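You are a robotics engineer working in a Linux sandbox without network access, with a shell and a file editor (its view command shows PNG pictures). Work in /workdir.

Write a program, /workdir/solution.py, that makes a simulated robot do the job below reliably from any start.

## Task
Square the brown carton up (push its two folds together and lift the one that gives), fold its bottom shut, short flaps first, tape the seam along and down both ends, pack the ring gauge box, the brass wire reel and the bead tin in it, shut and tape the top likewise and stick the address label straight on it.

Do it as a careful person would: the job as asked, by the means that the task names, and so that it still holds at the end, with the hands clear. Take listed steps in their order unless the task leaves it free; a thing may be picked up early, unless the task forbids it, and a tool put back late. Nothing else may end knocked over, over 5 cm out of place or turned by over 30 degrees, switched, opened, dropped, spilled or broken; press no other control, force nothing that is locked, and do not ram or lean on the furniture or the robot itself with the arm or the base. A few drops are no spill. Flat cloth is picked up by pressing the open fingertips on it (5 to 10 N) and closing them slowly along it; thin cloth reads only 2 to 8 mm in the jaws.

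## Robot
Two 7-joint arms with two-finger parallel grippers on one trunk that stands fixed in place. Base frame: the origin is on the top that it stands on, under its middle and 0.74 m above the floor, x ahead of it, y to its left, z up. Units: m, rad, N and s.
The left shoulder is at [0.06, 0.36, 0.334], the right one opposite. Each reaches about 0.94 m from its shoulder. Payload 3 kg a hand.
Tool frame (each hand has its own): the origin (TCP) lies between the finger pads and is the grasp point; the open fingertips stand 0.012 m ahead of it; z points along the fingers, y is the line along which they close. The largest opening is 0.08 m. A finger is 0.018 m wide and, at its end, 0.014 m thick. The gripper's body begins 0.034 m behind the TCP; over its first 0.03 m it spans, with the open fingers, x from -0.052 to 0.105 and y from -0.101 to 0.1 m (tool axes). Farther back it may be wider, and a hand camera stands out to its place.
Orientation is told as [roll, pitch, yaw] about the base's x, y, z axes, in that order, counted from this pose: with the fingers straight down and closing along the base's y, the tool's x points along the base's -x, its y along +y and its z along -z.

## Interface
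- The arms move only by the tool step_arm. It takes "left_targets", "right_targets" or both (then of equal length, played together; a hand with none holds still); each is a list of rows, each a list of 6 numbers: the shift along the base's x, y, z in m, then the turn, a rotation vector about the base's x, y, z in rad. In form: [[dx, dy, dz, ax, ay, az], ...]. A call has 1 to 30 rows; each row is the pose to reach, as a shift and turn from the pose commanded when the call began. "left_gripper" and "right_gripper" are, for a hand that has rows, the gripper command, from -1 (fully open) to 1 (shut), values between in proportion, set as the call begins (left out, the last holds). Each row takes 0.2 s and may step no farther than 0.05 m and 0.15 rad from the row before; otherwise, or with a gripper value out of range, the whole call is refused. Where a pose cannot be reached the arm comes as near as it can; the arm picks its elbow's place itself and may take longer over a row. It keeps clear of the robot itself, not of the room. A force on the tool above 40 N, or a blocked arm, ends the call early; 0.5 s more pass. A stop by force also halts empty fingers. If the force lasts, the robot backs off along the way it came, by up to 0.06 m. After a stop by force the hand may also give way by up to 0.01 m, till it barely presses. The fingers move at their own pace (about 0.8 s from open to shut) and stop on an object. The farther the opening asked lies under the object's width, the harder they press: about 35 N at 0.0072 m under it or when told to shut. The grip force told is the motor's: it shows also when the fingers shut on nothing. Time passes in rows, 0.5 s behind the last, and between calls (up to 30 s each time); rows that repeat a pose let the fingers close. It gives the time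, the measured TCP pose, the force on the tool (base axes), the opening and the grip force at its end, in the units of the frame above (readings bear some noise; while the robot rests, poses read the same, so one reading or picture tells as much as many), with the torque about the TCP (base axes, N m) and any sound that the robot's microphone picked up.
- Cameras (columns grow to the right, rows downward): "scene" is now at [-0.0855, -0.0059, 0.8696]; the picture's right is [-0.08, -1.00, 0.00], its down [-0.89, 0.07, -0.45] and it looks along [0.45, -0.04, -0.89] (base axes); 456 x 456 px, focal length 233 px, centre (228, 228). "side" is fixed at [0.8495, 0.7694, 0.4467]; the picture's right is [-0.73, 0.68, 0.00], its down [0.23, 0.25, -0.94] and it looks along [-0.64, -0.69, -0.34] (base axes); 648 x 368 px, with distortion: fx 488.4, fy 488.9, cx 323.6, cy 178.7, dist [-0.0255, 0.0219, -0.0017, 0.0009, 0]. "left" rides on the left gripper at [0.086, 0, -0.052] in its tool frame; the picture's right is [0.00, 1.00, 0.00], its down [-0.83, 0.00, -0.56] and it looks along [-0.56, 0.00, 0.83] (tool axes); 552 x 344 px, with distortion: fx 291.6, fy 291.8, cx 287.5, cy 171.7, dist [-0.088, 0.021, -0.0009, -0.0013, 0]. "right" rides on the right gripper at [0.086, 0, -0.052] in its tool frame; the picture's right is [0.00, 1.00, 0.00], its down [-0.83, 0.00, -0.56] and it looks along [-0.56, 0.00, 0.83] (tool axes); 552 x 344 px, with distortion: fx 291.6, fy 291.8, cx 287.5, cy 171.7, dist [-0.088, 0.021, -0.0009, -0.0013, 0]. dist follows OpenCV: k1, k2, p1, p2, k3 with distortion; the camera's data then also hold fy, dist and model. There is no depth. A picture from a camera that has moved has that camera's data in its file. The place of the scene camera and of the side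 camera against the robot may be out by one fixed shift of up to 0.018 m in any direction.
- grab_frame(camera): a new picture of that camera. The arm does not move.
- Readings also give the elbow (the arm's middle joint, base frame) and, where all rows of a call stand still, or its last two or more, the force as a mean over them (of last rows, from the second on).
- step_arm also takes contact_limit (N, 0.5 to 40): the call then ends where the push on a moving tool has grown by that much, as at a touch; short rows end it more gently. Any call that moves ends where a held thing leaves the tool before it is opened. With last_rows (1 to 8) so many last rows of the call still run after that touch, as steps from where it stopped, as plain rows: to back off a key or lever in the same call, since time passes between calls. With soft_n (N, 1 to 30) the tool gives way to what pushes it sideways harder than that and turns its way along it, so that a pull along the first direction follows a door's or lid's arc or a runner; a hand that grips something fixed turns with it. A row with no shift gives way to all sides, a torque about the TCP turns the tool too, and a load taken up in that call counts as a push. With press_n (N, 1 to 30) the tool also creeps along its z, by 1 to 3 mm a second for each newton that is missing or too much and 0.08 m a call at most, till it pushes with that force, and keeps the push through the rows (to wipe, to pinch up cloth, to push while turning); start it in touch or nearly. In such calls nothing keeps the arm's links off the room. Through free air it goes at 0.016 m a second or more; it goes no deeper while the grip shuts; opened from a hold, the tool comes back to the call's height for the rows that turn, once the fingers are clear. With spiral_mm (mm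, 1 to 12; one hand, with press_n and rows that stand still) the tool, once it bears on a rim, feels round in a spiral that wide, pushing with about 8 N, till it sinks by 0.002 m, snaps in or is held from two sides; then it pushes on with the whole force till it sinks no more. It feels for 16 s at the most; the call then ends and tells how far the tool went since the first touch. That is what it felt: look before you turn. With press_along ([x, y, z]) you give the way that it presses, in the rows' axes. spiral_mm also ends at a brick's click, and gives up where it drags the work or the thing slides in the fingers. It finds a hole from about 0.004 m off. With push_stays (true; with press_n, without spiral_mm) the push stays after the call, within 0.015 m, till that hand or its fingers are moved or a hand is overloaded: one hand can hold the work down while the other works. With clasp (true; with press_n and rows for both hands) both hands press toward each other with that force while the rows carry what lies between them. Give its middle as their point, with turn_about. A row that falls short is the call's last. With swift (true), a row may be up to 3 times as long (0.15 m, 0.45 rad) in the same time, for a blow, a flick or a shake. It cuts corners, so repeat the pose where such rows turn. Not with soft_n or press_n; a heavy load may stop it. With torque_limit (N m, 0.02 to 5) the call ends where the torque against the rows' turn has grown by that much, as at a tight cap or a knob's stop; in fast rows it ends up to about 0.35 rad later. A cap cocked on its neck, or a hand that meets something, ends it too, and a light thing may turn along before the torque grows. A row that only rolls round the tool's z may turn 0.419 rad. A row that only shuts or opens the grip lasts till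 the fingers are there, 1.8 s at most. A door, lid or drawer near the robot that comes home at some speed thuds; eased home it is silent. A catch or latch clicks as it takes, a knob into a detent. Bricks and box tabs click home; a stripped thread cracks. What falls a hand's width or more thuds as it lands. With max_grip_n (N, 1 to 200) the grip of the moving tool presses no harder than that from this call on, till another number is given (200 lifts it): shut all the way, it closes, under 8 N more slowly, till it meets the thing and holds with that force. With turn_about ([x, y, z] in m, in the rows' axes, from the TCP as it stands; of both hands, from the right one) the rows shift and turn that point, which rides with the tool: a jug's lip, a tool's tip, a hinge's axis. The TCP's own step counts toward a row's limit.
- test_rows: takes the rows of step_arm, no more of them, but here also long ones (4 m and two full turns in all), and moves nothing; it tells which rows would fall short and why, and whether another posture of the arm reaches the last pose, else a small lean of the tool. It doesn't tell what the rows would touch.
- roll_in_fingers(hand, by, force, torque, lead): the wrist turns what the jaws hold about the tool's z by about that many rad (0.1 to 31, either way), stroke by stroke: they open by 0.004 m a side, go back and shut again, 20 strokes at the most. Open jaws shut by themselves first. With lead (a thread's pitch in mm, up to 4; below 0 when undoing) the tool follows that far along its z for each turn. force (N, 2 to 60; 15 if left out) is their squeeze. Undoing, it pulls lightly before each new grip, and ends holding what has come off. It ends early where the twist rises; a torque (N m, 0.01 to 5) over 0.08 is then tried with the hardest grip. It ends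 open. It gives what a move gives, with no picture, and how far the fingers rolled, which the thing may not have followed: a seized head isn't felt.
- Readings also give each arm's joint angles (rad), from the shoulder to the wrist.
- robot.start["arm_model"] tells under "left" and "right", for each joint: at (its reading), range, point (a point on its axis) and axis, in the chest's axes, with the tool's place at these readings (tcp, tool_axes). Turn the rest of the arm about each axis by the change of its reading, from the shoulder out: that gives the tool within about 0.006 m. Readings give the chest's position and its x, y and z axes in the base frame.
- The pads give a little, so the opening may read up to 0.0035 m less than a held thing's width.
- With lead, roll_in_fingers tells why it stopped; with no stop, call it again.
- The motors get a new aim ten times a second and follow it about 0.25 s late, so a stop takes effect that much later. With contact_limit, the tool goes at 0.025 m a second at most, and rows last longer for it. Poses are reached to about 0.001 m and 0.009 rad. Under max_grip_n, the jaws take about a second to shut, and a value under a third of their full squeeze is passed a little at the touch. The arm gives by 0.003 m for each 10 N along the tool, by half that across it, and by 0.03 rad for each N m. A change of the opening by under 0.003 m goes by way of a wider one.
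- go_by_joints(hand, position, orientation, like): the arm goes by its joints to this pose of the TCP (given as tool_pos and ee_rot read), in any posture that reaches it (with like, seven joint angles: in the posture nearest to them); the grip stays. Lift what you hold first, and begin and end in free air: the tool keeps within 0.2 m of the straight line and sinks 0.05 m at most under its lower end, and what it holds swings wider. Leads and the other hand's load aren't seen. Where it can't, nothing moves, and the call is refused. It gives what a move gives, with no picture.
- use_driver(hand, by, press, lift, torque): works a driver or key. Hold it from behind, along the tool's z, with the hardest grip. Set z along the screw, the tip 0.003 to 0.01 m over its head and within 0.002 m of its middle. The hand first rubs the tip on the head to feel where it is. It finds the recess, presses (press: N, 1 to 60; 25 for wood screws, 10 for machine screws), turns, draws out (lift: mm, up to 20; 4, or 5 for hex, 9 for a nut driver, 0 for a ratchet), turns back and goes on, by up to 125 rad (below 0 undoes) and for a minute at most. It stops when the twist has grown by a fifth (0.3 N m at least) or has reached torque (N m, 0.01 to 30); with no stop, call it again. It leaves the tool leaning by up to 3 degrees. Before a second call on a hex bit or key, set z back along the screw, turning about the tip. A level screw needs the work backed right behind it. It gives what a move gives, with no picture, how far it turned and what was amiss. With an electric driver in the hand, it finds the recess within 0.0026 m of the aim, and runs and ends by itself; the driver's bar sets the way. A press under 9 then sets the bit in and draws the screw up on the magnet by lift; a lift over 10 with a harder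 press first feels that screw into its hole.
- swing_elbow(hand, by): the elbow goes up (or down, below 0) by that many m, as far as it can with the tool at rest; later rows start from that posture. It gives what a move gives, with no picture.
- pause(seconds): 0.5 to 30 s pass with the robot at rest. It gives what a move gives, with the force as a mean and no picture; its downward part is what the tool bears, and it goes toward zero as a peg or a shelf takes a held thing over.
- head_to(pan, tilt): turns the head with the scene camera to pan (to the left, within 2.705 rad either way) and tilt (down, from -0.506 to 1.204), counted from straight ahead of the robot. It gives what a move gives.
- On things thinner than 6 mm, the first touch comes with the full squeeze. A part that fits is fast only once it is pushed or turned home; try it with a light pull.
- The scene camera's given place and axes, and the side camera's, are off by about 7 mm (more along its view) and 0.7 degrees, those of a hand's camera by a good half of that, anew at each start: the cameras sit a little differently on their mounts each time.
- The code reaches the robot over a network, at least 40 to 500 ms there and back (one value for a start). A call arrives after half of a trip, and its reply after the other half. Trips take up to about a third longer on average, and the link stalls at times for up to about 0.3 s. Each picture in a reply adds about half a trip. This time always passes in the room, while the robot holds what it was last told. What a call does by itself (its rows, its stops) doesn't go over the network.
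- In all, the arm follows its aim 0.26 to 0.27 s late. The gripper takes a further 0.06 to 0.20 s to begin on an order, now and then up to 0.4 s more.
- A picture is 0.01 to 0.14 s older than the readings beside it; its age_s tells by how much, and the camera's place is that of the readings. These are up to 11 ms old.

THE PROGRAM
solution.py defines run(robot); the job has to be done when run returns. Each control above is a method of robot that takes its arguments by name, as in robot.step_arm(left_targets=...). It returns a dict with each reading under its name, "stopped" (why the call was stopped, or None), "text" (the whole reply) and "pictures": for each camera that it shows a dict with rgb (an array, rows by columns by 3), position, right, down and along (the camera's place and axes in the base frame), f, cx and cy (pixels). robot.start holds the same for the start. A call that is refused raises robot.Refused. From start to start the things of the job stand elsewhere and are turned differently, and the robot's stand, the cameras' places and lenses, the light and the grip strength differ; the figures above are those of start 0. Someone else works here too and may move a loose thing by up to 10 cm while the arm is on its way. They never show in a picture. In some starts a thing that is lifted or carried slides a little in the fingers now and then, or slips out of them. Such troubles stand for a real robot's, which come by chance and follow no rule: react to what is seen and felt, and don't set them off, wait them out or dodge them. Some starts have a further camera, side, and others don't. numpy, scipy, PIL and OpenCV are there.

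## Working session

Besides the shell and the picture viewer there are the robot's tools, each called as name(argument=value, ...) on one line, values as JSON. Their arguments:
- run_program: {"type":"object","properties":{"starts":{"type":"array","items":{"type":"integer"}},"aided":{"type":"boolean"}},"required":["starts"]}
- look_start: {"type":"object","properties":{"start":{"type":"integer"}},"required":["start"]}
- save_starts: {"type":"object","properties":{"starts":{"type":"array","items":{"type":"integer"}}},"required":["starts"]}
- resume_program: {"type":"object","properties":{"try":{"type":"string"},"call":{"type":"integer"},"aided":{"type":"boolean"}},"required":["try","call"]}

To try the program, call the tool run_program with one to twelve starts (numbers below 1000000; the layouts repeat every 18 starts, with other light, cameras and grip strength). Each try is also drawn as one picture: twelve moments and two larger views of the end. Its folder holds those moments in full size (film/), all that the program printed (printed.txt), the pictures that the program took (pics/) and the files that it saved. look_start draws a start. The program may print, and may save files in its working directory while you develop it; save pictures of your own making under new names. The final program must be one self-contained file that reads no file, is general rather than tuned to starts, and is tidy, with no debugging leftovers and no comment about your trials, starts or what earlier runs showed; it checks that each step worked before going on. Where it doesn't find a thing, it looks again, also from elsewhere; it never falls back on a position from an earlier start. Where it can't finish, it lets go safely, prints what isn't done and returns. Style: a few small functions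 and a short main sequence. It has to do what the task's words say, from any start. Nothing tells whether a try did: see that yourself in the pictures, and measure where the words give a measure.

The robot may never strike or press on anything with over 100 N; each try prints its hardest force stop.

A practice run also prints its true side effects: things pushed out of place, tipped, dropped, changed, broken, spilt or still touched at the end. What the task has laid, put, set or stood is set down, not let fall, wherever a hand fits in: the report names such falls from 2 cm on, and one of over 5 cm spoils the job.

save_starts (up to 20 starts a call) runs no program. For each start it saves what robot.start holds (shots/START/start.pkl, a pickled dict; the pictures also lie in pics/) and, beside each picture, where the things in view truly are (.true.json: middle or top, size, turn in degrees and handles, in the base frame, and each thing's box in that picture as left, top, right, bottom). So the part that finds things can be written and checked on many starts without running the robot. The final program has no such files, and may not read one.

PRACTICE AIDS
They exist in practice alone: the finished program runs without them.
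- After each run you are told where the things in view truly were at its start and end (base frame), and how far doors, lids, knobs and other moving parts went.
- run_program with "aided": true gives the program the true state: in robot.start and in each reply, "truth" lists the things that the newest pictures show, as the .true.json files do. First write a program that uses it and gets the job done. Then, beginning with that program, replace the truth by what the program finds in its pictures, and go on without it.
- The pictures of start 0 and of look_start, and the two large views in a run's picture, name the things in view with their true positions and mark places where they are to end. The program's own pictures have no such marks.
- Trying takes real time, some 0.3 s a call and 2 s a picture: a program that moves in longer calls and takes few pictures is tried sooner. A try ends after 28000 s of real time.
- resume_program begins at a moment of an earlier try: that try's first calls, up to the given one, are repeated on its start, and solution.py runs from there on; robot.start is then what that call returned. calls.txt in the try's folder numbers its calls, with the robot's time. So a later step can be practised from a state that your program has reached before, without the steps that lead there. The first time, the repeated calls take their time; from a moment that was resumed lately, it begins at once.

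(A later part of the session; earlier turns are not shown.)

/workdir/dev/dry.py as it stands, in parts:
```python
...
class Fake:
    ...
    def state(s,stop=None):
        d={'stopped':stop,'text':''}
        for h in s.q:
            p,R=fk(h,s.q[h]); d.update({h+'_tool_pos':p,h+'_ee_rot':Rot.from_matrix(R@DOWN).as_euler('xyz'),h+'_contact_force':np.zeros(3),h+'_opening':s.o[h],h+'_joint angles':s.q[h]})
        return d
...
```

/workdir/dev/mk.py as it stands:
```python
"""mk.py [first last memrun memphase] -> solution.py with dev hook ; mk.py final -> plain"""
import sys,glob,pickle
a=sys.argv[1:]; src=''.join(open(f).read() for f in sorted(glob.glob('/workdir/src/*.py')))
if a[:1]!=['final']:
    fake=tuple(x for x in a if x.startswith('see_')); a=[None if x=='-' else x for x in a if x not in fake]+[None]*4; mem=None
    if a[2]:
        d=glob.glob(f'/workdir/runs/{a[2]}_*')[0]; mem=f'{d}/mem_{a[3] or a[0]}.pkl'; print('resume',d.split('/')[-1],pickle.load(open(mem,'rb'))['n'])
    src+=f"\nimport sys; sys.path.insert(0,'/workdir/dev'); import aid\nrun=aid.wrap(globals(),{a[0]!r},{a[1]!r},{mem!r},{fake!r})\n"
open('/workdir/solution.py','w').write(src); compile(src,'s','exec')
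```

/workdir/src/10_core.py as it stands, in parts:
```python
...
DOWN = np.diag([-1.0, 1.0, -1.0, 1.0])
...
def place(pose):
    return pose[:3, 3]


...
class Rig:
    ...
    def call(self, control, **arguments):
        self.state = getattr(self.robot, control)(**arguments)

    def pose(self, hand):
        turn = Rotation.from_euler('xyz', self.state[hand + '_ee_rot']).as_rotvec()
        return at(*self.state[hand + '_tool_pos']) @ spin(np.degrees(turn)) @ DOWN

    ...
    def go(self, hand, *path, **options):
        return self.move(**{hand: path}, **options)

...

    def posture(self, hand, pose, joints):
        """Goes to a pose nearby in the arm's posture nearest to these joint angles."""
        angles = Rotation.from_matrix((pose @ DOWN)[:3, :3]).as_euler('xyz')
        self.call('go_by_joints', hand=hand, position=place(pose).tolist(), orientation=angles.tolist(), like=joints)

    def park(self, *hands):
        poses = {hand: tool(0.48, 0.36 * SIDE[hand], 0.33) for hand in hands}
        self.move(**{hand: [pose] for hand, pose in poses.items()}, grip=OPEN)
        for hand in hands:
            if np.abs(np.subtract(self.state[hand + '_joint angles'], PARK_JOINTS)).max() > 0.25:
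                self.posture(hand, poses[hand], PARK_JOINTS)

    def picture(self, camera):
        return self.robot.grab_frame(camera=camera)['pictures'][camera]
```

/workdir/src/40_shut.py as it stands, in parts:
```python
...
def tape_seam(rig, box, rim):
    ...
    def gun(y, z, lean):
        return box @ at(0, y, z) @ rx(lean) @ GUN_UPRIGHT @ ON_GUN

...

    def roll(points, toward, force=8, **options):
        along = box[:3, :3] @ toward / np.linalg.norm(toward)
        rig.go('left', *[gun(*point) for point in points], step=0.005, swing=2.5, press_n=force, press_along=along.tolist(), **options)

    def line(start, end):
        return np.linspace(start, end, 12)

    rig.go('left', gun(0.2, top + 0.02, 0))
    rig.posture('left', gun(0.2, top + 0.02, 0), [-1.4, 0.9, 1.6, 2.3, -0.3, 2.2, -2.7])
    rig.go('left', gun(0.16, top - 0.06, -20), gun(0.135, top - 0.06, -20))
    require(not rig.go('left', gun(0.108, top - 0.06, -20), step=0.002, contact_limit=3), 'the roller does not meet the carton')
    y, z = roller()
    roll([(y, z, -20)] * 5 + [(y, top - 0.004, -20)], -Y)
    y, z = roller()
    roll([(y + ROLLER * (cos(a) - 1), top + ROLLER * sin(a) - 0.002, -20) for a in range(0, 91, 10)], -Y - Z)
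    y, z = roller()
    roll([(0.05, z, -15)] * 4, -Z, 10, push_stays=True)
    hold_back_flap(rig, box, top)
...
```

```bash
cd /workdir; tail -30 runs/031_start7/log.txt | cut -c1-260; cat dev/dry.py; cat dev/kin.py | head -80; grep -n "" runs/024_start7/calls.txt | tail -45 | cut -c1-150
```

```text
[43] st4 L p=[0.4859 0.1567 0.3212] F=[-0.5 0.5 -0.5] T=[0.0 -0.0 -0.0] o=0.0496 q=[0.2 0.2 0.2 1.8 0.1 1.8 -3.0]  
[43] st4 R p=[0.278 0.1425 0.2853] F=[0.4 -0.1 -0.2] T=[-0.0 0.0 0.0] o=0.0796 q=[0.3 0.1 0.9 2.1 -0.2 1.0 1.5]  
[44] go0 L p=[0.4858 0.157 0.3219] F=[0.8 0.3 0.1] T=[-0.0 0.0 0.0] o=0.0496 q=[-0.6 0.5 1.2 1.8 -0.2 1.8 -2.7]  
[45] st12 L p=[0.4267 0.1565 0.2411] F=[0.6 -0.1 -0.5] T=[-0.0 -0.0 -0.0] o=0.0496 q=[-0.7 0.4 1.3 2.1 -0.1 1.6 -2.7]  
[45] st12 R p=[0.2781 0.143 0.1856] F=[0.7 1.6 4.0] T=[0.0 -0.0 -0.0] o=0.0795 q=[0.3 0.3 0.9 2.2 -0.5 0.8 1.7]  
[46] st15 L p=[0.3659 0.1692 0.2329] F=[2.3 -1.4 6.6] T=[-0.1 0.1 0.1] o=0.0497 q=[-1.3 0.3 1.9 2.4 -0.1 1.4 -2.7]  
[47] st6 R p=[0.2611 0.0742 0.2782] F=[0.1 -0.3 0.3] T=[0.0 0.0 -0.0] o=0.0797 q=[0.3 -0.2 0.9 2.4 0.1 0.9 1.3]  
[48] st17 R p=[0.1731 0.0784 0.2858] F=[-0.1 0.2 0.2] T=[0.0 -0.0 -0.0] o=0.0169 q=[1.0 -0.4 0.4 2.8 0.6 0.2 -0.5]  
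[49] go0 R p=[0.1727 0.0788 0.2868] F=[-0.4 0.1 -0.6] T=[-0.0 0.0 -0.0] o=0.0169 q=[0.7 -0.5 0.8 2.7 0.9 0.3 -0.7]  
[50] st11 L p=[0.3472 0.1731 0.1995] F=[-0.4 -2.1 7.1] T=[-0.1 0.0 0.0] o=0.0497 q=[-1.3 0.3 1.8 2.5 -0.1 1.3 -2.7]  
[51] st8 L p=[0.3479 0.173 0.1933] F=[0.1 0.5 20.3] T=[-0.0 -0.0 -0.1] o=0.0497 q=[-1.3 0.3 1.8 2.5 -0.1 1.2 -2.7]  
[52] st30 R p=[0.2558 0.077 0.2098] F=[-4.5 -0.8 4.2] T=[-0.0 -0.0 -0.0] o=0.0162 q=[0.7 -0.1 0.6 2.6 1.2 0.1 -1.2]  
[53] st6 R p=[0.2962 0.0684 0.1988] F=[-2.3 1.0 4.2] T=[-0.0 0.1 -0.0] o=0.0168 q=[0.7 -0.0 0.5 2.6 1.2 0.1 -1.3]  
[54] st8 R p=[0.2968 0.0684 0.193] F=[-5.1 -2.2 22.8] T=[-0.0 0.1 0.0] o=0.017 q=[0.7 0.0 0.5 2.6 1.3 0.1 -1.4]  
[55] st3 L p=[0.3785 0.2042 0.2728] F=[-0.4 -0.4 -0.2] T=[-0.0 0.0 -0.0] o=0.0497 q=[-1.5 0.4 2.0 2.4 -0.2 1.5 -2.7]  
[56] st16 L p=[0.4995 0.3991 0.3598] F=[-0.9 -0.5 0.9] T=[0.0 -0.0 0.0] o=0.0794 q=[-2.0 0.3 2.1 2.1 -0.2 1.6 -1.4]  
[57] st15 L p=[0.4805 0.3597 0.3308] F=[-0.7 -0.6 -0.7] T=[0.0 0.0 0.0] o=0.0794 q=[-2.3 0.5 2.4 2.5 -0.4 1.1 0.3]  
[58] go0 L p=[0.4796 0.3596 0.3299] F=[-0.3 0.1 -0.1] T=[0.0 0.0 0.0] o=0.0794 q=[-0.1 -0.4 0.1 2.5 0.0 1.0 -0.0]  
[59] st8 L p=[0.3106 0.5985 0.2734] F=[0.2 0.9 0.0] T=[-0.0 0.0 0.0] o=0.0794 q=[-0.3 -0.1 -0.3 2.3 -0.3 1.6 -0.6]  
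[60] pic left
[61] st8 L p=[0.2868 0.5709 0.0651] F=[-0.1 -0.2 0.0] T=[0.0 0.0 0.0] o=0.0794 q=[-0.3 0.1 -0.3 2.7 -0.3 0.7 -0.3]  
[62] st3 L p=[0.2705 0.5683 0.0289] F=[0.9 0.8 -0.4] T=[0.0 0.1 0.0] o=0.0794 q=[-0.4 0.3 -0.3 2.8 -0.3 0.5 -0.3]  
[63] st5 L p=[0.2706 0.5683 0.0293] F=[-1.1 0.2 0.0] T=[-0.1 0.2 0.1] o=0.0221 q=[-0.4 0.3 -0.3 2.8 -0.3 0.5 -0.3]  
[64] st29 L p=[0.5035 0.4577 0.3593] F=[0.2 0.1 -4.8] T=[-0.3 0.1 0.0] o=0.0221 q=[-0.1 -0.0 -0.1 2.0 -0.1 1.6 -2.7]  
[65] st4 L p=[0.4998 0.4505 0.3591] F=[-0.9 -0.5 -4.1] T=[-0.1 0.2 0.0] o=0.0221 q=[-0.1 -0.0 -0.1 2.0 -0.1 1.6 -3.1]  
[66] st9 L p=[0.3573 0.3562 0.4021] F=[0.5 -0.2 -4.0] T=[-0.1 0.0 0.0] o=0.0221 q=[0.1 -0.1 0.0 2.1 -0.1 2.3 -3.3]  
REFUSED go_by_joints it found no way there; nothing moved
[67] pic scene
[68] pic side
   [68] final backb=90 backW=93 frontb=90 frontt=3 leftb=90 leftt=0 leftW=87 rightb=90 rightW=87 ([0.38, 0.106, 0.126], 79.0, 90) ([0.305, 0.12, 0.171], 79.0)
"""kinematic dry run: dry.py edge phase[,phase] [gunx guny gunyaw]"""
import sys,glob,traceback,numpy as np
from kin import *
G={}; exec(compile(''.join(open(f).read() for f in sorted(glob.glob('/workdir/src/*.py'))),'src','exec'),G)
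at,rz=G['at'],G['rz']
class Fake:
    Refused=RuntimeError
    def __init__(s): s.q={h:np.array(G['PARK_JOINTS']) for h in ('left','right')}; s.o={'left':.08,'right':.08}; s.verbose=False; s.rec=[]; s.start=s.state()
    def state(s,stop=None):
        d={'stopped':stop,'text':''}
        for h in s.q:
            p,R=fk(h,s.q[h]); d.update({h+'_tool_pos':p,h+'_ee_rot':Rot.from_matrix(R@DOWN).as_euler('xyz'),h+'_contact_force':np.zeros(3),h+'_opening':s.o[h],h+'_joint angles':s.q[h]})
        return d
    def where(s):
        f=[f for f in traceback.extract_stack() if f.filename=='src' and f.name not in ('call','move','go','grip','posture','park','roll')]; return f'{f[-1].name}:{f[-1].lineno}'
    def step_arm(s,**k):
        Q={}
        for h in s.q:
            if h+'_gripper' in k: s.o[h]=0.04*(1-k[h+'_gripper'])
            if h+'_targets' in k:
                p,R=fk(h,s.q[h]); rows=np.array(k[h+'_targets']); Q[h]=track(h,s.q[h],[(p+r[:3],Rot.from_rotvec(r[3:]).as_matrix()@R) for r in rows],step=0.03)
        n=len(rows); s.rec.append((s.where(),{h:[fk(h,q) for q in Q[h]] for h in Q},{h:Q.get(h,[s.q[h]]*n) for h in s.q},dict(s.o))); idx=sorted(set(range(0,n,3))|{n-1}); out=[]
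        for h in Q:
            m=min((margin(q),int(np.argmin(np.minimum(q-LO,HI-q)))+1) for q in Q[h]); g=min(selfgap(h,Q[h][i]) for i in idx); s.q[h]=Q[h][-1]
            if s.verbose or m[0]<0.04 or (g[0]<0.005 and g[2]!='table'): out.append(f'{h[0].upper()} m={m[0]:.2f}(j{m[1]}) gap={g[0]:.3f} {g[1]}-{g[2]} q={np.round(s.q[h],1).tolist()}')
        gg=min(gap(*[caps(h,Q[h][i] if h in Q else s.q[h],s.o[h]) for h in s.q]) for i in idx)
        if gg[0]<0.0: out.append('ARMS %.3f %s-%s'%gg)
        if out: print(s.where(),' | '.join(out).replace(', ',' '))
        return s.state('as was asked' if 'contact_limit' in k else None)
    def go_by_joints(s,hand,position,orientation,like):
        s.rec.append((s.where(),hand,(np.array(position),Rot.from_euler('xyz',orientation).as_matrix()@DOWN),s.q[hand])); S=family(hand,*s.rec[-1][2],ds=0.1)
        if not S: print(s.where(),'UNREACHABLE'); return s.state()
        q=min(S,key=lambda q:np.linalg.norm(q-like))
        if s.verbose: print(s.where(),hand,'posture',np.round(s.q[hand],1),'->',np.round(q,1))
        s.q[hand]=q; return s.state()
    def pause(s,**k): return s.state()
def dry(edge,phases,gun=(0.214,0.54,10),verbose=False,**see):
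    f=Fake(); f.verbose=verbose; rig=G['Rig'](f); rig.edge=edge; rig.box=rig.spot=at(min(.31,edge-.077),.135)@rz(-12)
    G.update(require=lambda c,m:None,peek=lambda *a,**k:None,see_edge=lambda r:edge,see_flat=lambda r:at(max(edge-.101,.258),.035)@rz(-8),see_standing=lambda r,*a:r.box,see_gun=lambda r,*a:at(*gun[:2],.029)@rz(gun[2])@at(-.142,.0435),**see)
    for p in phases: print('==',edge,p); G[p](rig)
    if '-o' in sys.argv: optimise(f.rec)
def optimise(rec):
    for i,(w,h,pose,q_in) in enumerate(rec):
        if not isinstance(h,str) or np.allclose(pose[0],[.48,.36*(1 if h=='left' else -1),.33]): continue
        o='left' if h=='right' else 'right'; S=[]; O=[]
        for r in rec[i+1:]:
            if isinstance(r[1],str):
                if r[1]==h: break
                continue
            if r[0].startswith('park') or (h in r[1] and np.allclose(r[1][h][-1][0],[.48,.36*(1 if h=='left' else -1),.33],atol=.002)): break
            n=len(r[2][h])
            for j in sorted(set(range(2,n,4))|{n-1}): S.append(fk(h,r[2][h][j])); O.append((caps(o,r[2][o][j],r[3][o]),r[3][h]))
        res=[]
        for q0 in [q_in]+family(h,*pose,ds=0.3):
            if q0 is not q_in and (abs(q0[0])>1.9 or abs(q0[2])>1.9): continue
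            Q=track(h,q0,S,step=0.05); m=min(margin(q) for q in [q0]+Q)
            if m<-0.1 and q0 is not q_in: continue
            g=min(selfgap(h,q) for q in Q); a=min(gap({k:v for k,v in caps(h,q,op).items() if k[0]=='l'},c) for q,(c,op) in zip(Q,O))
            res.append((min(m,.3)+5*min(g[0] if g[2]!='table' else .04,.04)+5*min(a[0],.05)-.025*np.linalg.norm(q0-q_in),m,g,a,q0,Q[-1]))
        f=lambda r:('m=%.2f'%r[1]+' s=%.3f %s-%s'%r[2]+' a=%.3f %s-%s '%r[3]+str(np.round(r[4],1).tolist())).replace(', ',' ')
        print('OPT',w,h[0],'IN',f(res[0]),'BEST',f(max(res,key=lambda t:t[0])))
if __name__=='__main__':
    for e in sys.argv[1].split(','): dry(float(e),sys.argv[2].split(','),*([] if float(e)>0.35 else [(0.101,0.552,1)]),verbose='-v' in sys.argv)
"""Own kinematic + capsule model of the (mirror symmetric) two-arm robot. Everything is computed for the RIGHT arm; left by mirroring."""
import numpy as np
from lib import *
LO = np.array([-2.862, -1.728, -2.862, 0.105, -2.862, -0.576, -3.648]); HI = np.array([2.862, 1.728, 2.862, 3.037, 2.862, 3.124, 2.077])
M = np.diag([1., -1., 1.])
def Rz(a): c, s = np.cos(a), np.sin(a); return np.array([[c, -s, 0], [s, c, 0], [0, 0, 1]])
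def Ry(a): c, s = np.cos(a), np.sin(a); return np.array([[c, 0, s], [0, 1, 0], [-s, 0, c]])
def chain(q):
    S = V(0.06, -0.36, 0.334)
    R1 = Rz(q[0]); R2 = R1 @ Ry(q[1]); R3 = R2 @ Rz(q[2]); E = S + R3 @ V(0.0825, 0, 0.316)
    R4 = R3 @ Ry(q[3]); W = E + R4 @ V(-0.0825, 0, 0.384); R5 = R4 @ Rz(q[4]); R6 = R5 @ Ry(q[5])
    F = W + R6 @ V(-0.088, 0, 0); R7 = R6 @ Rz(q[6]); T = F + R7 @ V(0, 0, 0.207)
    pts = [S, S, S, E, W, W, F]; ax = [Z, R1[:, 1], R2[:, 2], R3[:, 1], R4[:, 2], R5[:, 1], R6[:, 2]]
    return T, R7, np.array(pts), np.array(ax), (R1, R2, R3, R4, R5, R6, R7)
def mir(h, p, R): return (p, R) if h == 'right' else (M @ p, M @ R @ M)
def fk(h, q):
    T, R, *_ = chain(q); return mir(h, T, R)
def jac(q):
    T, R, P, A, _ = chain(q); return T, R, np.vstack([np.cross(A, T - P).T, A.T])
def swivel_ik(h, p, R, n=72):
    """all analytic solutions over q7 samples"""
    p, R = mir(h, np.asarray(p, float), R); out = []; S = V(0.06, -0.36, 0.334)
    a, b = np.hypot(.0825, .316), np.hypot(.0825, .384); off = np.arctan2(.0825, .316) + np.arctan2(.0825, .384)
    for q7 in np.linspace(LO[6], HI[6], n):
        R6 = R @ Rz(-q7); W = p - 0.207 * R[:, 2] + 0.088 * R6[:, 0]; d = np.linalg.norm(W - S)
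        c = (d * d - a * a - b * b) / (2 * a * b)
        if abs(c) > 1: continue
        q4 = np.arccos(c) + off
        if q4 > HI[3]: continue
        w4 = Ry(-q4) @ V(.0825, 0, .316) + V(-.0825, 0, .384); w6 = R6.T @ (W - S)
        # Rz(-q5) w4 = Ry(q6) w6
        s5 = -w6[1] / w4[0]
        if abs(s5) > 1: continue
        for q5 in (np.arcsin(s5), np.pi - np.arcsin(s5)):
            q5 = (q5 + np.pi) % (2 * np.pi) - np.pi
            w5 = Rz(-q5) @ w4; q6 = np.arctan2(w5[0], w5[2]) - np.arctan2(w6[0], w6[2]); q6 = (q6 + 1) % (2 * np.pi) - 1
            R3 = R6 @ Ry(-q6) @ Rz(-q5) @ Ry(-q4)
            for sg in (1, -1):
                q2 = sg * np.arccos(np.clip(R3[2, 2], -1, 1)); q1 = np.arctan2(sg * R3[1, 2], sg * R3[0, 2]); q3 = np.arctan2(sg * R3[2, 1], -sg * R3[2, 0])
                q = np.array([q1, q2, q3, q4, q5, q6, q7])
                if (q >= LO).all() and (q <= HI).all(): out.append(q)
    return out
def caps(h, q, opening=0.08):
    T, R, P, A, (R1, R2, R3, R4, R5, R6, R7) = chain(q); S, E, W, F = P[0], P[3], P[4], P[6]
    c = {'base': (V(.06, -.36, .0), V(.06, -.36, .10), .095), 'l1': (V(.06, -.36, .14), S, .065), 'l2': (S - .06 * A[1], S + .06 * A[1], .062),
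         'l3': (S + .07 * A[2], S + .24 * A[2], .062), 'l4': (E - .06 * A[3], E + .06 * A[3], .06), 'l5': (W - .31 * A[4], W - .21 * A[4], .06),
         'l5b': (W - .2 * A[4] - .08 * A[5], W - .08 * A[5], .04), 'l6': (W - .07 * A[5], W + .01 * A[5], .055), 'l7': (F - .04 * A[6], F + .08 * A[6], .048),
         'l7b': (F + .082 * A[6], F + .082 * A[6] + .06 * R7[:, 0], .03),
         'hand': (T + R @ V(0, -.075, -.065), T + R @ V(0, .075, -.065), .032), 'cam': (T + R @ V(.03, 0, -.085), T + R @ V(.09, 0, -.055), .018),
         'box': (T + R @ V(-.04, 0, -.085), T + R @ V(-.04, 0, -.055), .018)}
    for s in (1, -1): c[f'f{s}'] = (T + R @ V(0, s * (opening / 2 + .007), .004), T + R @ V(0, s * (opening / 2 + .013), -.034), .008)
    if h == 'left': c = {k: (M @ a, M @ b, r) for k, (a, b, r) in c.items()}
    return c
def segdist(a, b, c, d):
    u, v, w = b - a, d - c, a - c; A, B, C, D, E = u @ u, u @ v, v @ v, u @ w, v @ w; den = A * C - B * B
    s = min(1, max(0, (B * E - C * D) / den)) if den > 1e-12 else 0
    t = min(1, max(0, (B * s + E) / C)); s = min(1, max(0, (B * t - D) / A))
    return np.linalg.norm(w + s * u - t * v)
POLE = {'pole': (V(0, 0, 0), V(-0.09, 0, 0.85), .025), 'plate': (V(-.06, 0, .085), V(.06, 0, .085), .035), 'foot': (V(0, 0, 0), V(0, 0, .03), .05)}
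def gap(c1, c2):
    return min(((segdist(a, b, c, d) - r - s, k, l) for k, (a, b, r) in c1.items() for l, (c, d, s) in c2.items()))
def selfgap(h, q):
    c = caps(h, q); far = {k: c[k] for k in ('l5b', 'l6', 'l7', 'l7b', 'hand', 'cam', 'box', 'f1', 'f-1')}
    g = gap(far, {**{k: c[k] for k in ('base', 'l1', 'l2')}, **POLE})
    g = min(g, gap({k: c[k] for k in ('hand', 'cam', 'box')}, {k: c[k] for k in ('l5b', 'l5')}))
    t = min((min(a[2], b[2]) - r, k, 'table') for k, (a, b, r) in c.items() if k in ('l4', 'l5', 'l5b', 'l6', 'l7', 'l7b') )
    return min(g, t)
def margin(q): return np.min(np.minimum(q - LO, HI - q))
def best(h, p, R, n=72):
    s = [(min(margin(q), 0.4) + 5 * min(selfgap(h, q)[0], 0.04) - 0.03 * (abs(q[0]) + abs(q[2]) + abs(q[4])), q) for q in swivel_ik(h, p, R, n) if abs(q[2]) < 2.0 and abs(q[0]) < 2.2]
    return max(s, key=lambda t: t[0])[1] if s else None
def report(h, p, R, tag=''):
    q = best(h, p, R)
    if q is None: print(tag, h, 'UNREACHABLE'); return
    g = selfgap(h, q); print(tag, h, np.round(q, 2), 'margin %.2f' % margin(q), 'gap %.3f %s-%s' % g); return q
def track(h, q, poses, w=np.ones(7), step=0.01, null=0.0, home=None):
    """follow poses by pseudo-inverse; returns q at each pose"""
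    q = np.array(q, float); out = []
    for p, R in poses:
        p, R = mir(h, np.asarray(p, float), R); p0, R0, _ = jac(q); a = rotvec(R @ R0.T)
187:187 334.0 s grab_frame
188:188 334.5 s grab_frame
189:189 334.9 s grab_frame
190:190 335.4 s grab_frame
191:191 336.0 s grab_frame
192:192 336.5 s grab_frame
193:193 342.5 s step_arm
194:194 347.5 s step_arm
195:195 347.9 s grab_frame
196:196 349.7 s step_arm
197:197 353.2 s step_arm
198:198 355.0 s step_arm
199:199 355.4 s grab_frame
200:200 355.8 s grab_frame
201:201 356.3 s grab_frame
202:202 361.0 s go_by_joints
203:203 362.0 s step_arm
204:204 363.9 s step_arm
205:205 365.8 s step_arm
206:206 368.0 s step_arm
207:207 370.1 s step_arm
208:208 370.4 s grab_frame
209:209 372.7 s step_arm
210:210 376.8 s step_arm
211:211 378.3 s step_arm
212:212 379.5 s step_arm
213:213 385.1 s step_arm
214:214 388.0 s step_arm
215:215 394.9 s step_arm
216:216 398.1 s step_arm
217:217 404.9 s step_arm
218:218 407.7 s step_arm
219:219 408.1 s grab_frame
220:220 410.5 s step_arm
221:221 412.8 s step_arm
222:222 415.1 s step_arm
223:223 415.5 s grab_frame
224:224 418.1 s step_arm
225:225 418.5 s grab_frame
226:226 421.1 s step_arm
227:227 421.4 s grab_frame
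228:228 424.0 s step_arm
229:229 424.4 s grab_frame
230:230 426.9 s step_arm
231:231 427.2 s grab_frame
```

```bash
cd /workdir; timeout 500 python dev/dry.py 0.41 shut_bottom -v -o 2>&1 | cut -c1-230 | tail -50; sed -n 80,120p dev/kin.py
```

```text
fold_long_flaps:367 left posture [ 0.2  0.2  0.3  1.8  0.1  1.8 -2.9] -> [-0.7  0.5  1.3  1.8 -0.2  1.8 -2.6]
fold_long_flaps:368 L m=0.93(j4) gap=0.079 hand-l5b q=[-0.8 0.5 1.3 2.1 -0.2 1.6 -2.6] | R m=0.33(j7) gap=0.091 hand-l5b q=[0.3 0.3 0.9 2.2 -0.5 0.8 1.7]
fold_long_flaps:369 L m=0.62(j4) gap=0.079 hand-l5b q=[-1.3 0.4 1.8 2.4 -0.2 1.4 -2.6]
fold_long_flaps:370 R m=0.38(j7) gap=0.082 hand-l5b q=[0.2 -0.3 1.0 2.4 0.1 0.9 1.3]
fold_long_flaps:371 R m=0.26(j4) gap=0.073 l6-pole q=[1.0 -0.4 0.5 2.8 0.6 0.2 -0.5]
fold_long_flaps:372 right posture [ 1.  -0.4  0.5  2.8  0.6  0.2 -0.5] -> [ 0.6 -0.5  0.8  2.7  1.   0.4 -0.7]
fold_long_flaps:373 L m=0.53(j4) gap=0.079 hand-l5b q=[-1.3 0.4 1.8 2.5 -0.2 1.3 -2.6]
fold_long_flaps:374 L m=0.53(j4) gap=0.079 hand-l5b q=[-1.3 0.4 1.8 2.5 -0.2 1.3 -2.6]
fold_long_flaps:376 R m=0.29(j4) gap=0.044 l6-pole q=[0.6 -0.1 0.7 2.6 1.2 0.1 -1.2]
fold_long_flaps:376 R m=0.40(j4) gap=0.095 cam-l5b q=[0.6 -0.0 0.6 2.6 1.2 0.1 -1.3]
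fold_long_flaps:377 R m=0.44(j4) gap=0.097 cam-l5b q=[0.6 -0.0 0.6 2.6 1.2 0.1 -1.3]
fold_long_flaps:378 L m=0.57(j4) gap=0.079 hand-l5b q=[-1.5 0.5 1.9 2.4 -0.2 1.5 -2.6]
fetch_gun:382 L m=0.68(j4) gap=0.077 hand-l5b q=[-2.0 0.3 2.0 2.1 -0.2 1.6 -1.4]
fetch_gun:383 L m=0.36(j3) gap=0.086 hand-l5b q=[-2.4 0.5 2.5 2.5 -0.3 1.1 0.3]
fetch_gun:383 left posture [-2.4  0.5  2.5  2.5 -0.3  1.1  0.3] -> [-0.  -0.4  0.   2.5  0.   1.  -0. ]
fetch_gun:384 L m=0.56(j4) gap=0.092 cam-l5b q=[-0.3 -0.1 -0.3 2.3 -0.3 1.6 -0.5]
fetch_gun:387 L m=0.30(j4) gap=0.092 cam-l5b q=[-0.3 0.1 -0.3 2.7 -0.2 0.7 -0.3]
fetch_gun:388 L m=0.28(j4) gap=0.095 cam-l5b q=[-0.3 0.3 -0.3 2.8 -0.2 0.5 -0.3]
fetch_gun:389 L m=0.28(j4) gap=0.095 cam-l5b q=[-0.3 0.3 -0.3 2.8 -0.2 0.5 -0.3]
fetch_gun:390 L m=0.25(j4) gap=0.077 hand-l5b q=[-0.0 -0.0 -0.1 2.0 -0.1 1.6 -2.7]
fetch_gun:390 L m=0.53(j7) gap=0.086 hand-l5b q=[-0.0 -0.0 -0.1 2.0 -0.1 1.6 -3.1]
tape_seam:420 L m=0.38(j7) gap=0.087 box-l5b q=[0.1 -0.1 0.0 2.1 -0.1 2.3 -3.3]
tape_seam:421 left posture [ 0.1 -0.1  0.   2.1 -0.1  2.3 -3.3] -> [-1.4  0.7  1.8  2.  -0.2  2.4 -2.5]
tape_seam:422 L m=0.74(j2) gap=0.065 hand-l5b q=[-1.4 1.0 1.6 2.2 -0.3 2.2 -2.7]
tape_seam:423 L m=0.75(j2) gap=0.077 hand-l5b q=[-1.4 1.0 1.6 2.2 -0.3 2.2 -2.7]
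tape_seam:425 L m=0.76(j2) gap=0.073 hand-l5b q=[-1.4 0.9 1.7 2.1 -0.2 2.2 -2.7]
tape_seam:427 L m=0.80(j2) gap=0.072 hand-l5b q=[-1.4 0.9 1.7 2.1 -0.1 2.2 -2.6]
tape_seam:429 L m=0.82(j2) gap=0.072 hand-l5b q=[-1.3 0.8 1.7 2.1 -0.0 2.2 -2.5]
hold_back_flap:448 R m=0.36(j4) gap=0.037 l5b-pole q=[-0.5 -0.8 1.8 2.3 0.4 0.7 1.3]
hold_back_flap:450 R m=0.76(j7) gap=0.037 l5b-pole q=[-0.5 -0.8 1.8 2.3 0.4 0.7 1.3]
tape_seam:432 L m=0.90(j2) gap=0.069 hand-l5b q=[-0.9 0.5 1.6 2.0 0.2 2.1 -2.2]
tape_seam:432 L m=1.01(j6) gap=0.068 hand-l5b q=[-0.5 0.5 1.4 1.9 0.2 2.1 -2.0]
tape_seam:434 L m=0.96(j2) gap=0.069 hand-l5b q=[0.1 0.8 1.1 1.6 0.2 2.2 -1.4]
tape_seam:434 L m=0.78(j2) gap=0.084 hand-l5b q=[0.3 0.9 1.0 1.3 0.2 2.2 -1.2]
tape_seam:436 L m=0.74(j2) gap=0.092 cam-l5b q=[0.4 1.0 1.0 1.3 0.2 2.2 -1.2]
tape_seam:438 L m=0.67(j2) gap=0.092 cam-l5b q=[0.4 1.1 0.9 1.3 0.1 2.1 -1.2]
tape_seam:440 L m=0.67(j2) gap=0.082 hand-l5b q=[-0.0 0.8 1.1 1.7 0.1 1.9 -1.7]
tape_seam:441 L m=0.86(j2) gap=0.082 hand-l5b q=[0.1 0.9 1.1 1.6 0.1 1.9 -1.7]
tape_seam:442 L m=0.56(j6) gap=0.043 hand-l5b q=[-1.0 0.9 1.5 1.6 -0.3 2.6 -2.5]
shut_and_tape:460 R m=0.36(j4) gap=0.042 l5b-pole q=[0.2 -0.7 0.7 2.7 0.5 1.1 0.8]
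return_gun:396 L m=0.62(j6) gap=0.049 hand-l5b q=[-1.6 0.3 1.5 1.9 -0.3 1.7 -0.7]
return_gun:396 L m=0.28(j4) gap=0.089 hand-l5b q=[-1.8 0.4 1.0 2.7 -0.9 0.8 0.2]
return_gun:398 L m=0.33(j4) gap=0.087 hand-l5b q=[-1.8 0.5 0.9 2.7 -1.0 0.8 0.2]
return_gun:399 L m=0.35(j4) gap=0.087 hand-l5b q=[-1.8 0.5 0.9 2.7 -1.0 0.8 0.2]
return_gun:400 L m=0.23(j1) gap=0.090 hand-l5b q=[-2.6 0.4 2.1 2.5 -0.4 1.3 -0.0]
shut_and_tape:462 L m=0.24(j1) gap=0.086 hand-l5b q=[-2.4 0.5 2.5 2.5 -0.3 1.1 0.3] | R m=0.30(j4) gap=0.077 hand-l5b q=[-0.2 -0.4 0.2 2.5 0.1 1.0 -0.1]
shut_and_tape:462 left posture [-2.4  0.5  2.5  2.5 -0.3  1.1  0.3] -> [-0.  -0.4  0.   2.5  0.   1.  -0. ]
OPT fold_long_flaps:367 l IN m=0.53 s=0.077 hand-l5b a=0.036 l6-l6 [0.2 0.2 0.3 1.8 0.1 1.8 -2.9] BEST m=0.54 s=0.077 hand-l5b a=0.056 l7-l6 [-0.7 0.6 1.3 1.8 -0.2 1.8 -2.6]
OPT fold_long_flaps:372 r IN m=-0.12 s=0.066 l6-pole a=-0.035 l6-l4 [1.0 -0.4 0.5 2.8 0.6 0.2 -0.5] BEST m=0.29 s=0.049 l6-pole a=0.025 l6-l4 [0.7 -0.5 0.8 2.7 0.9 0.3 -0.7]
OPT tape_seam:421 l IN m=0.10 s=0.052 hand-l5b a=-0.003 l3-l7 [0.1 -0.1 0.0 2.1 -0.1 2.3 -3.3] BEST m=0.32 s=0.047 hand-l5b a=0.034 l3-l7 [-1.4 0.7 1.8 2.0 -0.2 2.4 -2.6]
        p, R = mir(h, np.asarray(p, float), R); p0, R0, _ = jac(q); a = rotvec(R @ R0.T)
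        n = int(max(np.linalg.norm(p - p0) / step, np.linalg.norm(a) / (3 * step))) + 1
        for i in list(range(1, n + 1)) + [n, n]:
            T, Rq, J = jac(q); e = np.r_[p0 + (p - p0) * i / n - T, rotvec(Rot.from_rotvec(a * i / n).as_matrix() @ R0 @ Rq.T)]
            Jw = J * w; Ji = w[:, None] * (Jw.T @ np.linalg.inv(Jw @ Jw.T + 1e-5 * np.eye(6))); dq = Ji @ e
            if null: dq += (np.eye(7) - Ji @ J) @ (null * ((LO + HI) / 2 if home is None else home) - null * q)
            q = q + dq
        out.append(q.copy())
    return out
def search(h, S, tag='', n=60, step=0.03):
    res = []
    for q0 in swivel_ik(h, *S[0], n=n):
        if abs(q0[0]) > 2 or abs(q0[2]) > 2 or margin(q0) < 0.03: continue
        Q = track(h, q0, S, step=step); m = min(margin(q) for q in Q)
        if m < 0 or np.linalg.norm(fk(h, Q[-1])[0] - S[-1][0]) > 0.002: continue
        g = min(selfgap(h, q) for q in Q); res.append((min(m, 0.35) + 5 * min(g[0], 0.04) - 0.02 * (abs(q0[0]) + abs(q0[2])), m, g, q0, Q[-1]))
    res.sort(key=lambda t: -t[0])
    if tag: print(tag, h[0], len(res), *((round(res[0][1], 2), '%.3f %s %s' % res[0][2], np.round(res[0][3], 1), np.round(res[0][4], 1)) if res else ()))
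    return res

def family(h, p, R, ds=0.2):
    """postures for a pose, evenly spread along the self-motion"""
    out = []; pm, Rm = mir(h, np.asarray(p, float), R)
    for q0 in swivel_ik(h, p, R, 90):
        if any(np.linalg.norm(q0 - q) < ds * 1.2 for q in out): continue
        out.append(q0)
        for sg in (1, -1):
            q = q0.copy(); prev = None
            for i in range(300):
                T, Rq, J = jac(q); n = np.linalg.svd(J)[2][-1]
                n = n * (sg if prev is None else np.sign(n @ prev)); prev = n
                q = q + n * ds / 4 + np.linalg.pinv(J) @ np.r_[pm - T, rotvec(Rm @ Rq.T)]
                if margin(q) < 0: break
                if i % 4 == 3:
                    if any(np.linalg.norm(q - o) < ds * 0.6 for o in out): break
                    out.append(q.copy())
    return out
```

```bash
cd /workdir; tail -60 runs/024_start7/printed.txt | cut -c1-220
```

```text
   CARTON None backb=90 backt=6 back=90 frontb=90 leftb=90 leftt=-1 left=90 rightb=90 right=90 ([0.377, 0.132, 0.126], 87.0, 90) ([0.3, 0.136, 0.171], 87.0)
[0.3001 0.1364 0.    ] 87.0
[4] joints  L p=[0.3125 0.3698 0.3055] r=[0.95 -1.14 2.18] F=[-0.3 -0.3 -4.6] T=[0.04 0.0 0.02] o=0.0217 q=[-0.3 0.0 0.2 2.3 -0.0 2.1 -3.5]  
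   5 roller [-0.0005  0.1288  0.1207] [-0.4, 0.4, -3.8] [0.05, 0.03, -0.02] [-0.2  0.1  0.2  2.3  0.   2.1 -3.5]  
[6]  L p=[0.3124 0.3551 0.3015] r=[0.94 -1.14 2.19] F=[1.0 1.3 -4.0] T=[0.26 -0.03 -0.02] o=0.0217 q=[-0.2 0.1 0.2 2.3 0.0 2.1 -3.5] stopped in row 5 (left hand): changed by as much as was asked 
   6 roller [-0.0001  0.1271  0.1198] [1.0, 1.3, -4.0] [0.26, -0.03, -0.02] [-0.2  0.1  0.2  2.3  0.   2.1 -3.5]  stopped in row 5 (left hand): the force on the tool changed 
   7 roller [-0.0003  0.1267  0.119 ] [-0.5, 4.3, -3.2] [0.74, -0.07, 0.05] [-0.2  0.1  0.2  2.3  0.   2.1 -3.5]  
   8 roller [0.001  0.1235 0.1489] [0.8, 5.7, -4.8] [1.09, -0.04, 0.02] [-0.2  0.   0.2  2.3  0.   2.2 -3.5] heard: rip 
   9 roller [0.0001 0.1214 0.1786] [0.2, 5.6, -2.1] [0.97, -0.1, 0.05] [-0.2 -0.   0.2  2.2  0.   2.3 -3.5] heard: rip 
   GUN [0.311, 0.348, 0.297] -98.0 92 centre in tool [ 0.0577 -0.0186  0.0161] handle in tool [-0.0314  0.0011 -0.0103] {}
   11 roller [-0.001   0.1039  0.1927] [-0.5, -0.4, -4.0] [0.03, 0.0, -0.01] [-0.2 -0.1  0.2  2.2  0.1  2.3 -3.5]  
   12 roller [0.0001 0.0387 0.1881] [0.4, 0.7, 5.0] [-0.62, -0.14, 0.04] [-0.1 -0.   0.3  2.2  0.3  2.3 -3.3] heard: rip, rip 
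[15]  R p=[0.2419 0.1392 0.1977] r=[-0.0 -0.53 -0.06] F=[0.3 1.1 0.5] T=[-0.01 0.0 -0.03] o=0.0799 q=[-0.5 -0.6 1.8 2.4 0.1 0.6 1.4]  
[16]  R p=[0.242 0.1395 0.1933] r=[0.0 -0.52 -0.05] F=[-0.2 -5.6 19.0] T=[-0.16 0.08 0.01] o=0.0799 q=[-0.5 -0.6 1.8 2.4 0.1 0.6 1.4]  
   18 roller [-0.0007 -0.0315  0.1919] [-0.5, -0.1, -1.3] [-0.14, 0.0, 0.01] [ 0.1  0.2  0.5  1.9  0.6  2.2 -2.2] heard: rip 
   20 roller [ 0.0001 -0.1065  0.1911] [-0.4, -3.8, -0.3] [-0.31, -0.06, -0.09] [ 0.5  0.7  0.5  1.4  0.6  2.2 -1.3] heard: rip 
   GUN [0.289, -0.062, 0.308] 88.0 90 centre in tool [ 0.0573 -0.0171  0.0158] handle in tool [-0.032   0.0001 -0.0097] {}
   22 roller [ 0.0022 -0.1162  0.1804] [0.0, 0.6, -4.4] [-0.35, 0.02, 0.01] [ 0.5  0.8  0.5  1.4  0.6  2.2 -1.3]  
   23 roller [ 0.0014 -0.1137  0.1473] [0.2, -6.2, -4.1] [-1.04, 0.08, -0.07] [ 0.5  0.8  0.5  1.4  0.6  2.1 -1.4] heard: rip 
   24 roller [-0.0013 -0.1106  0.1203] [0.1, -5.3, -3.7] [-1.08, 0.01, -0.07] [ 0.5  0.8  0.5  1.4  0.5  2.1 -1.4] heard: rip 
   GUN [0.289, -0.066, 0.236] 88.0 90 centre in tool [ 0.0582 -0.0158  0.0151] handle in tool [-0.0324 -0.0013 -0.0093] {}
   26 roller [ 0.0003 -0.1091  0.122 ] [-0.5, -0.8, -4.2] [-0.34, 0.01, 0.02] [ 0.4  0.7  0.5  1.5  0.5  2.1 -1.5]  
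   28 roller [ 0.0013 -0.1155  0.1205] [0.2, -1.8, -3.4] [-0.49, 0.02, 0.0] [ 0.3  0.6  0.6  1.7  0.5  2.  -1.8] heard: snap 
   30 roller [ 0.0003 -0.1267  0.1202] [-1.1, -3.4, -0.9] [-0.55, 0.04, -0.02] [ 0.3  0.5  0.6  1.7  0.6  2.  -2. ]  
   32 roller [-0.0004 -0.1589  0.1199] [-0.2, 0.1, -4.1] [-0.24, -0.04, -0.04] [ 0.3  0.6  0.6  1.6  0.6  2.  -1.9]  
   GUN [0.291, -0.044, 0.267] 88.0 91 centre in tool [ 0.0576 -0.0167  0.015 ] handle in tool [-0.0317 -0.0005 -0.0097] {}
```

```bash
cd /workdir; python - <<'E'
import re
p='src/10_core.py'; s=open(p).read()
old=s[s.index("    def posture(self"):s.index("    def park(self")]
new='''    def posture(self, hand, pose, joints):
        """Goes to a pose nearby in the arm's posture nearest to these joint angles, in stages if need be."""
        angles = Rotation.from_matrix((pose @ DOWN)[:3, :3]).as_euler('xyz')
        start = np.array(self.state[hand + '_joint angles'])
        for part in (1, 0.3, 0.5, 0.75, 1):
            try:
                self.call('go_by_joints', hand=hand, position=place(pose).tolist(), orientation=angles.tolist(),
                          like=(start + part * (joints - start)).tolist())
            except self.robot.Refused:
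                continue
            if part == 1:
                return
        self.go(hand, pose)

'''
open(p,'w').write(s.replace(old,new))
p='src/40_shut.py'; s=open(p).read()
s=s.replace('''    rig.go('left', gun(0.2, top + 0.02, 0))
    rig.posture('left', gun(0.2, top + 0.02, 0), [-1.4, 0.9, 1.6, 2.3, -0.3, 2.2, -2.7])
    rig.go('left', gun(0.16''','''    rig.posture('left', rig.pose('left'), [-1.3, 0.3, 1.3, 2.0, -0.3, 1.6, -3.0])
    rig.go('left', gun(0.2, top + 0.02, 0))
    rig.posture('left', gun(0.2, top + 0.02, 0), [-1.4, 0.7, 1.8, 2.0, -0.2, 2.4, -2.6])
    rig.go('left', gun(0.16''')
open(p,'w').write(s)
E
timeout 500 python dev/dry.py 0.41 shut_bottom -v 2>&1 | cut -c1-200 | grep -A6 "fetch_gun:39[0-9]" | tail -14
python dev/mk.py shut_bottom shut_bottom 029
```

```text
fetch_gun:392 L m=0.36(j3) gap=0.086 hand-l5b q=[-2.4 0.5 2.5 2.5 -0.3 1.1 0.3]
fetch_gun:392 left posture [-2.4  0.5  2.5  2.5 -0.3  1.1  0.3] -> [-0.  -0.4  0.   2.5  0.   1.  -0. ]
fetch_gun:393 L m=0.56(j4) gap=0.092 cam-l5b q=[-0.3 -0.1 -0.3 2.3 -0.3 1.6 -0.5]
fetch_gun:396 L m=0.30(j4) gap=0.092 cam-l5b q=[-0.3 0.1 -0.3 2.7 -0.2 0.7 -0.3]
fetch_gun:397 L m=0.28(j4) gap=0.095 cam-l5b q=[-0.3 0.3 -0.3 2.8 -0.2 0.5 -0.3]
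fetch_gun:398 L m=0.28(j4) gap=0.095 cam-l5b q=[-0.3 0.3 -0.3 2.8 -0.2 0.5 -0.3]
fetch_gun:399 L m=0.25(j4) gap=0.077 hand-l5b q=[-0.0 -0.0 -0.1 2.0 -0.1 1.6 -2.7]
fetch_gun:399 L m=0.53(j7) gap=0.086 hand-l5b q=[-0.0 -0.0 -0.1 2.0 -0.1 1.6 -3.1]
tape_seam:429 left posture [-0.  -0.  -0.1  2.  -0.1  1.6 -3.1] -> [-1.3 -0.1  1.1  2.  -0.   1.6 -3.2]
tape_seam:430 L m=0.21(j7) gap=0.085 box-l5b q=[-1.1 -0.2 1.2 2.1 -0.1 2.3 -3.4]
tape_seam:431 left posture [-1.1 -0.2  1.2  2.1 -0.1  2.3 -3.4] -> [-1.4  0.7  1.8  2.  -0.2  2.4 -2.6]
tape_seam:432 L m=0.80(j6) gap=0.069 hand-l5b q=[-1.4 0.9 1.6 2.2 -0.3 2.2 -2.8]
tape_seam:433 L m=0.82(j2) gap=0.080 hand-l5b q=[-1.4 0.9 1.6 2.2 -0.2 2.1 -2.8]
tape_seam:435 L m=0.83(j2) gap=0.076 hand-l5b q=[-1.4 0.9 1.7 2.1 -0.1 2.2 -2.7]
resume 029_start7 34
```

```bash
cd /workdir; sed -i "/rig.posture('left', rig.pose('left'), \[-1.3, 0.3/d" src/40_shut.py; python dev/mk.py shut_bottom shut_bottom 029
```

```text
resume 029_start7 34
```

resume_program(try="029_start7", call=34, aided=true)

```text
start 7: the program ran to its end; ended at 278 s after 55 calls; force stops 0; side effects: kit carton back bottom is still touched; kit gun is still touched; picture: runs/032_start7/film.png
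truly, at the start (base frame, m): brown carton middle [0.254, 0.135, 0.002], turned 90.0 degrees; ring gauge box middle [0.279, -0.278, 0.019], turned -148.0 degrees; brown carton inside top [0.299, 0.135, 0.079], turned 90.0 degrees; brass wire reel middle [0.27, -0.184, 0.017], turned -148.0 degrees; bead tin middle [0.197, -0.229, 0.018], turned -148.0 degrees; address label middle [0.08, -0.13, 0.075], turned 90.0 degrees; brown carton front bottom flap middle [0.343, 0.135, 0.002], turned to 0.0 degrees (shut 90.0, open 0.0); brown carton left bottom flap middle [0.339, 0.105, 0.008], turned to 0.0 degrees (shut 90.0, open 0.0); brown carton back bottom flap middle [0.343, 0.285, 0.011], turned to 0.0 degrees (shut 90.0, open 0.0); brown carton left wall middle [0.254, 0.105, 0.008], turned to 2.0 degrees (shut 90.0, open 0.0)
truly, at the end (base frame, m): brown carton middle [0.379, 0.115, 0.126], turned 79.0 degrees; ring gauge box middle [0.279, -0.278, 0.019], turned -148.0 degrees; brown carton inside top [0.304, 0.13, 0.171], turned 79.0 degrees; brass wire reel middle [0.27, -0.184, 0.017], turned -148.0 degrees; bead tin middle [0.197, -0.229, 0.018], turned -148.0 degrees; address label middle [0.08, -0.13, 0.075], turned 90.0 degrees; brown carton back bottom flap middle [0.267, 0.144, 0.177], turned to 90.3 degrees (shut 90.0, open 0.0); brown carton back wall middle [0.23, 0.151, 0.126], turned to 92.6 degrees (shut 90.0, open 0.0); red tape gun middle [0.473, 0.362, 0.357], turned -34.0 degrees; brown carton left bottom flap middle [0.293, 0.065, 0.173], turned to 90.0 degrees (shut 90.0, open 0.0); brown carton front bottom flap middle [0.342, 0.123, 0.177], turned to 90.3 degrees (shut 90.0, open 0.0); brown carton right wall middle [0.325, 0.238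, 0.126], turned to 87.4 degrees (shut 90.0, open 0.0); brown carton left wall middle [0.284, 0.028, 0.126], turned to 87.4 degrees (shut 90.0, open 0.0); brown carton back top flap middle [0.231, 0.151, 0.038], turned to 1.9 degrees (shut 90.0, open 0.0); brown carton right top flap middle [0.326, 0.238, 0.041], turned to -0.0 degrees (shut 90.0, open 0.0); brown carton left top flap middle [0.284, 0.028, 0.042], turned to 0.0 degrees (shut 90.0, open 0.0)
truly, parts that move: brown carton front bottom flap turns from 90 (shut) to 0 (open) degrees: 0 at the start, 0 to 90.3 on the way, 90.3 at the end; brown carton left bottom flap turns from 90 (shut) to 0 (open) degrees: 0 at the start, 0 to 93.1 on the way, 90 at the end; brown carton back bottom flap turns from 90 (shut) to 0 (open) degrees: 0 at the start, -0.6 to 90.3 on the way, 90.3 at the end; brown carton left wall turns from 90 (shut) to 0 (open) degrees: 2 at the start, 2 to 88.8 on the way, 87.4 at the end; brown carton right bottom flap turns from 90 (shut) to 0 (open) degrees: -0 at the start, -0 to 93.5 on the way, 90 at the end; brown carton right wall turns from 90 (shut) to 0 (open) degrees: 85.8 at the start, 85.8 to 88.8 on the way, 87.4 at the end; brown carton right top flap turns from 90 (shut) to 0 (open) degrees: -0 at the start, -0 to -0 on the way, -0 at the end; brown carton back wall turns from 90 (shut) to 0 (open) degrees: 94.2 at the start, 91.2 to 94.2 on the way, 92.6 at the end
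== shut_bottom at call 34
   [39] standing backb=0 backW=94 frontb=0 frontt=0 leftb=0 leftt=0 leftW=86 rightb=-0 rightt=-0 rightW=86 ([0.384, 0.114, 0.127], 78.0, 90) ([0.309, 0.13, 0.171], 78.0)
FAILED at call 86: Trouble('the left hand fell short') require:24 <- move:181 <- go:185 <- tape_seam:451 <- shut_and_tape:467
   [88] final backb=90 backt=2 backW=93 frontb=90 leftb=90 leftW=87 rightb=90 rightt=-0 rightW=87 ([0.379, 0.115, 0.126], 79.0, 90) ([0.304, 0.13, 0.171], 79.0)
```

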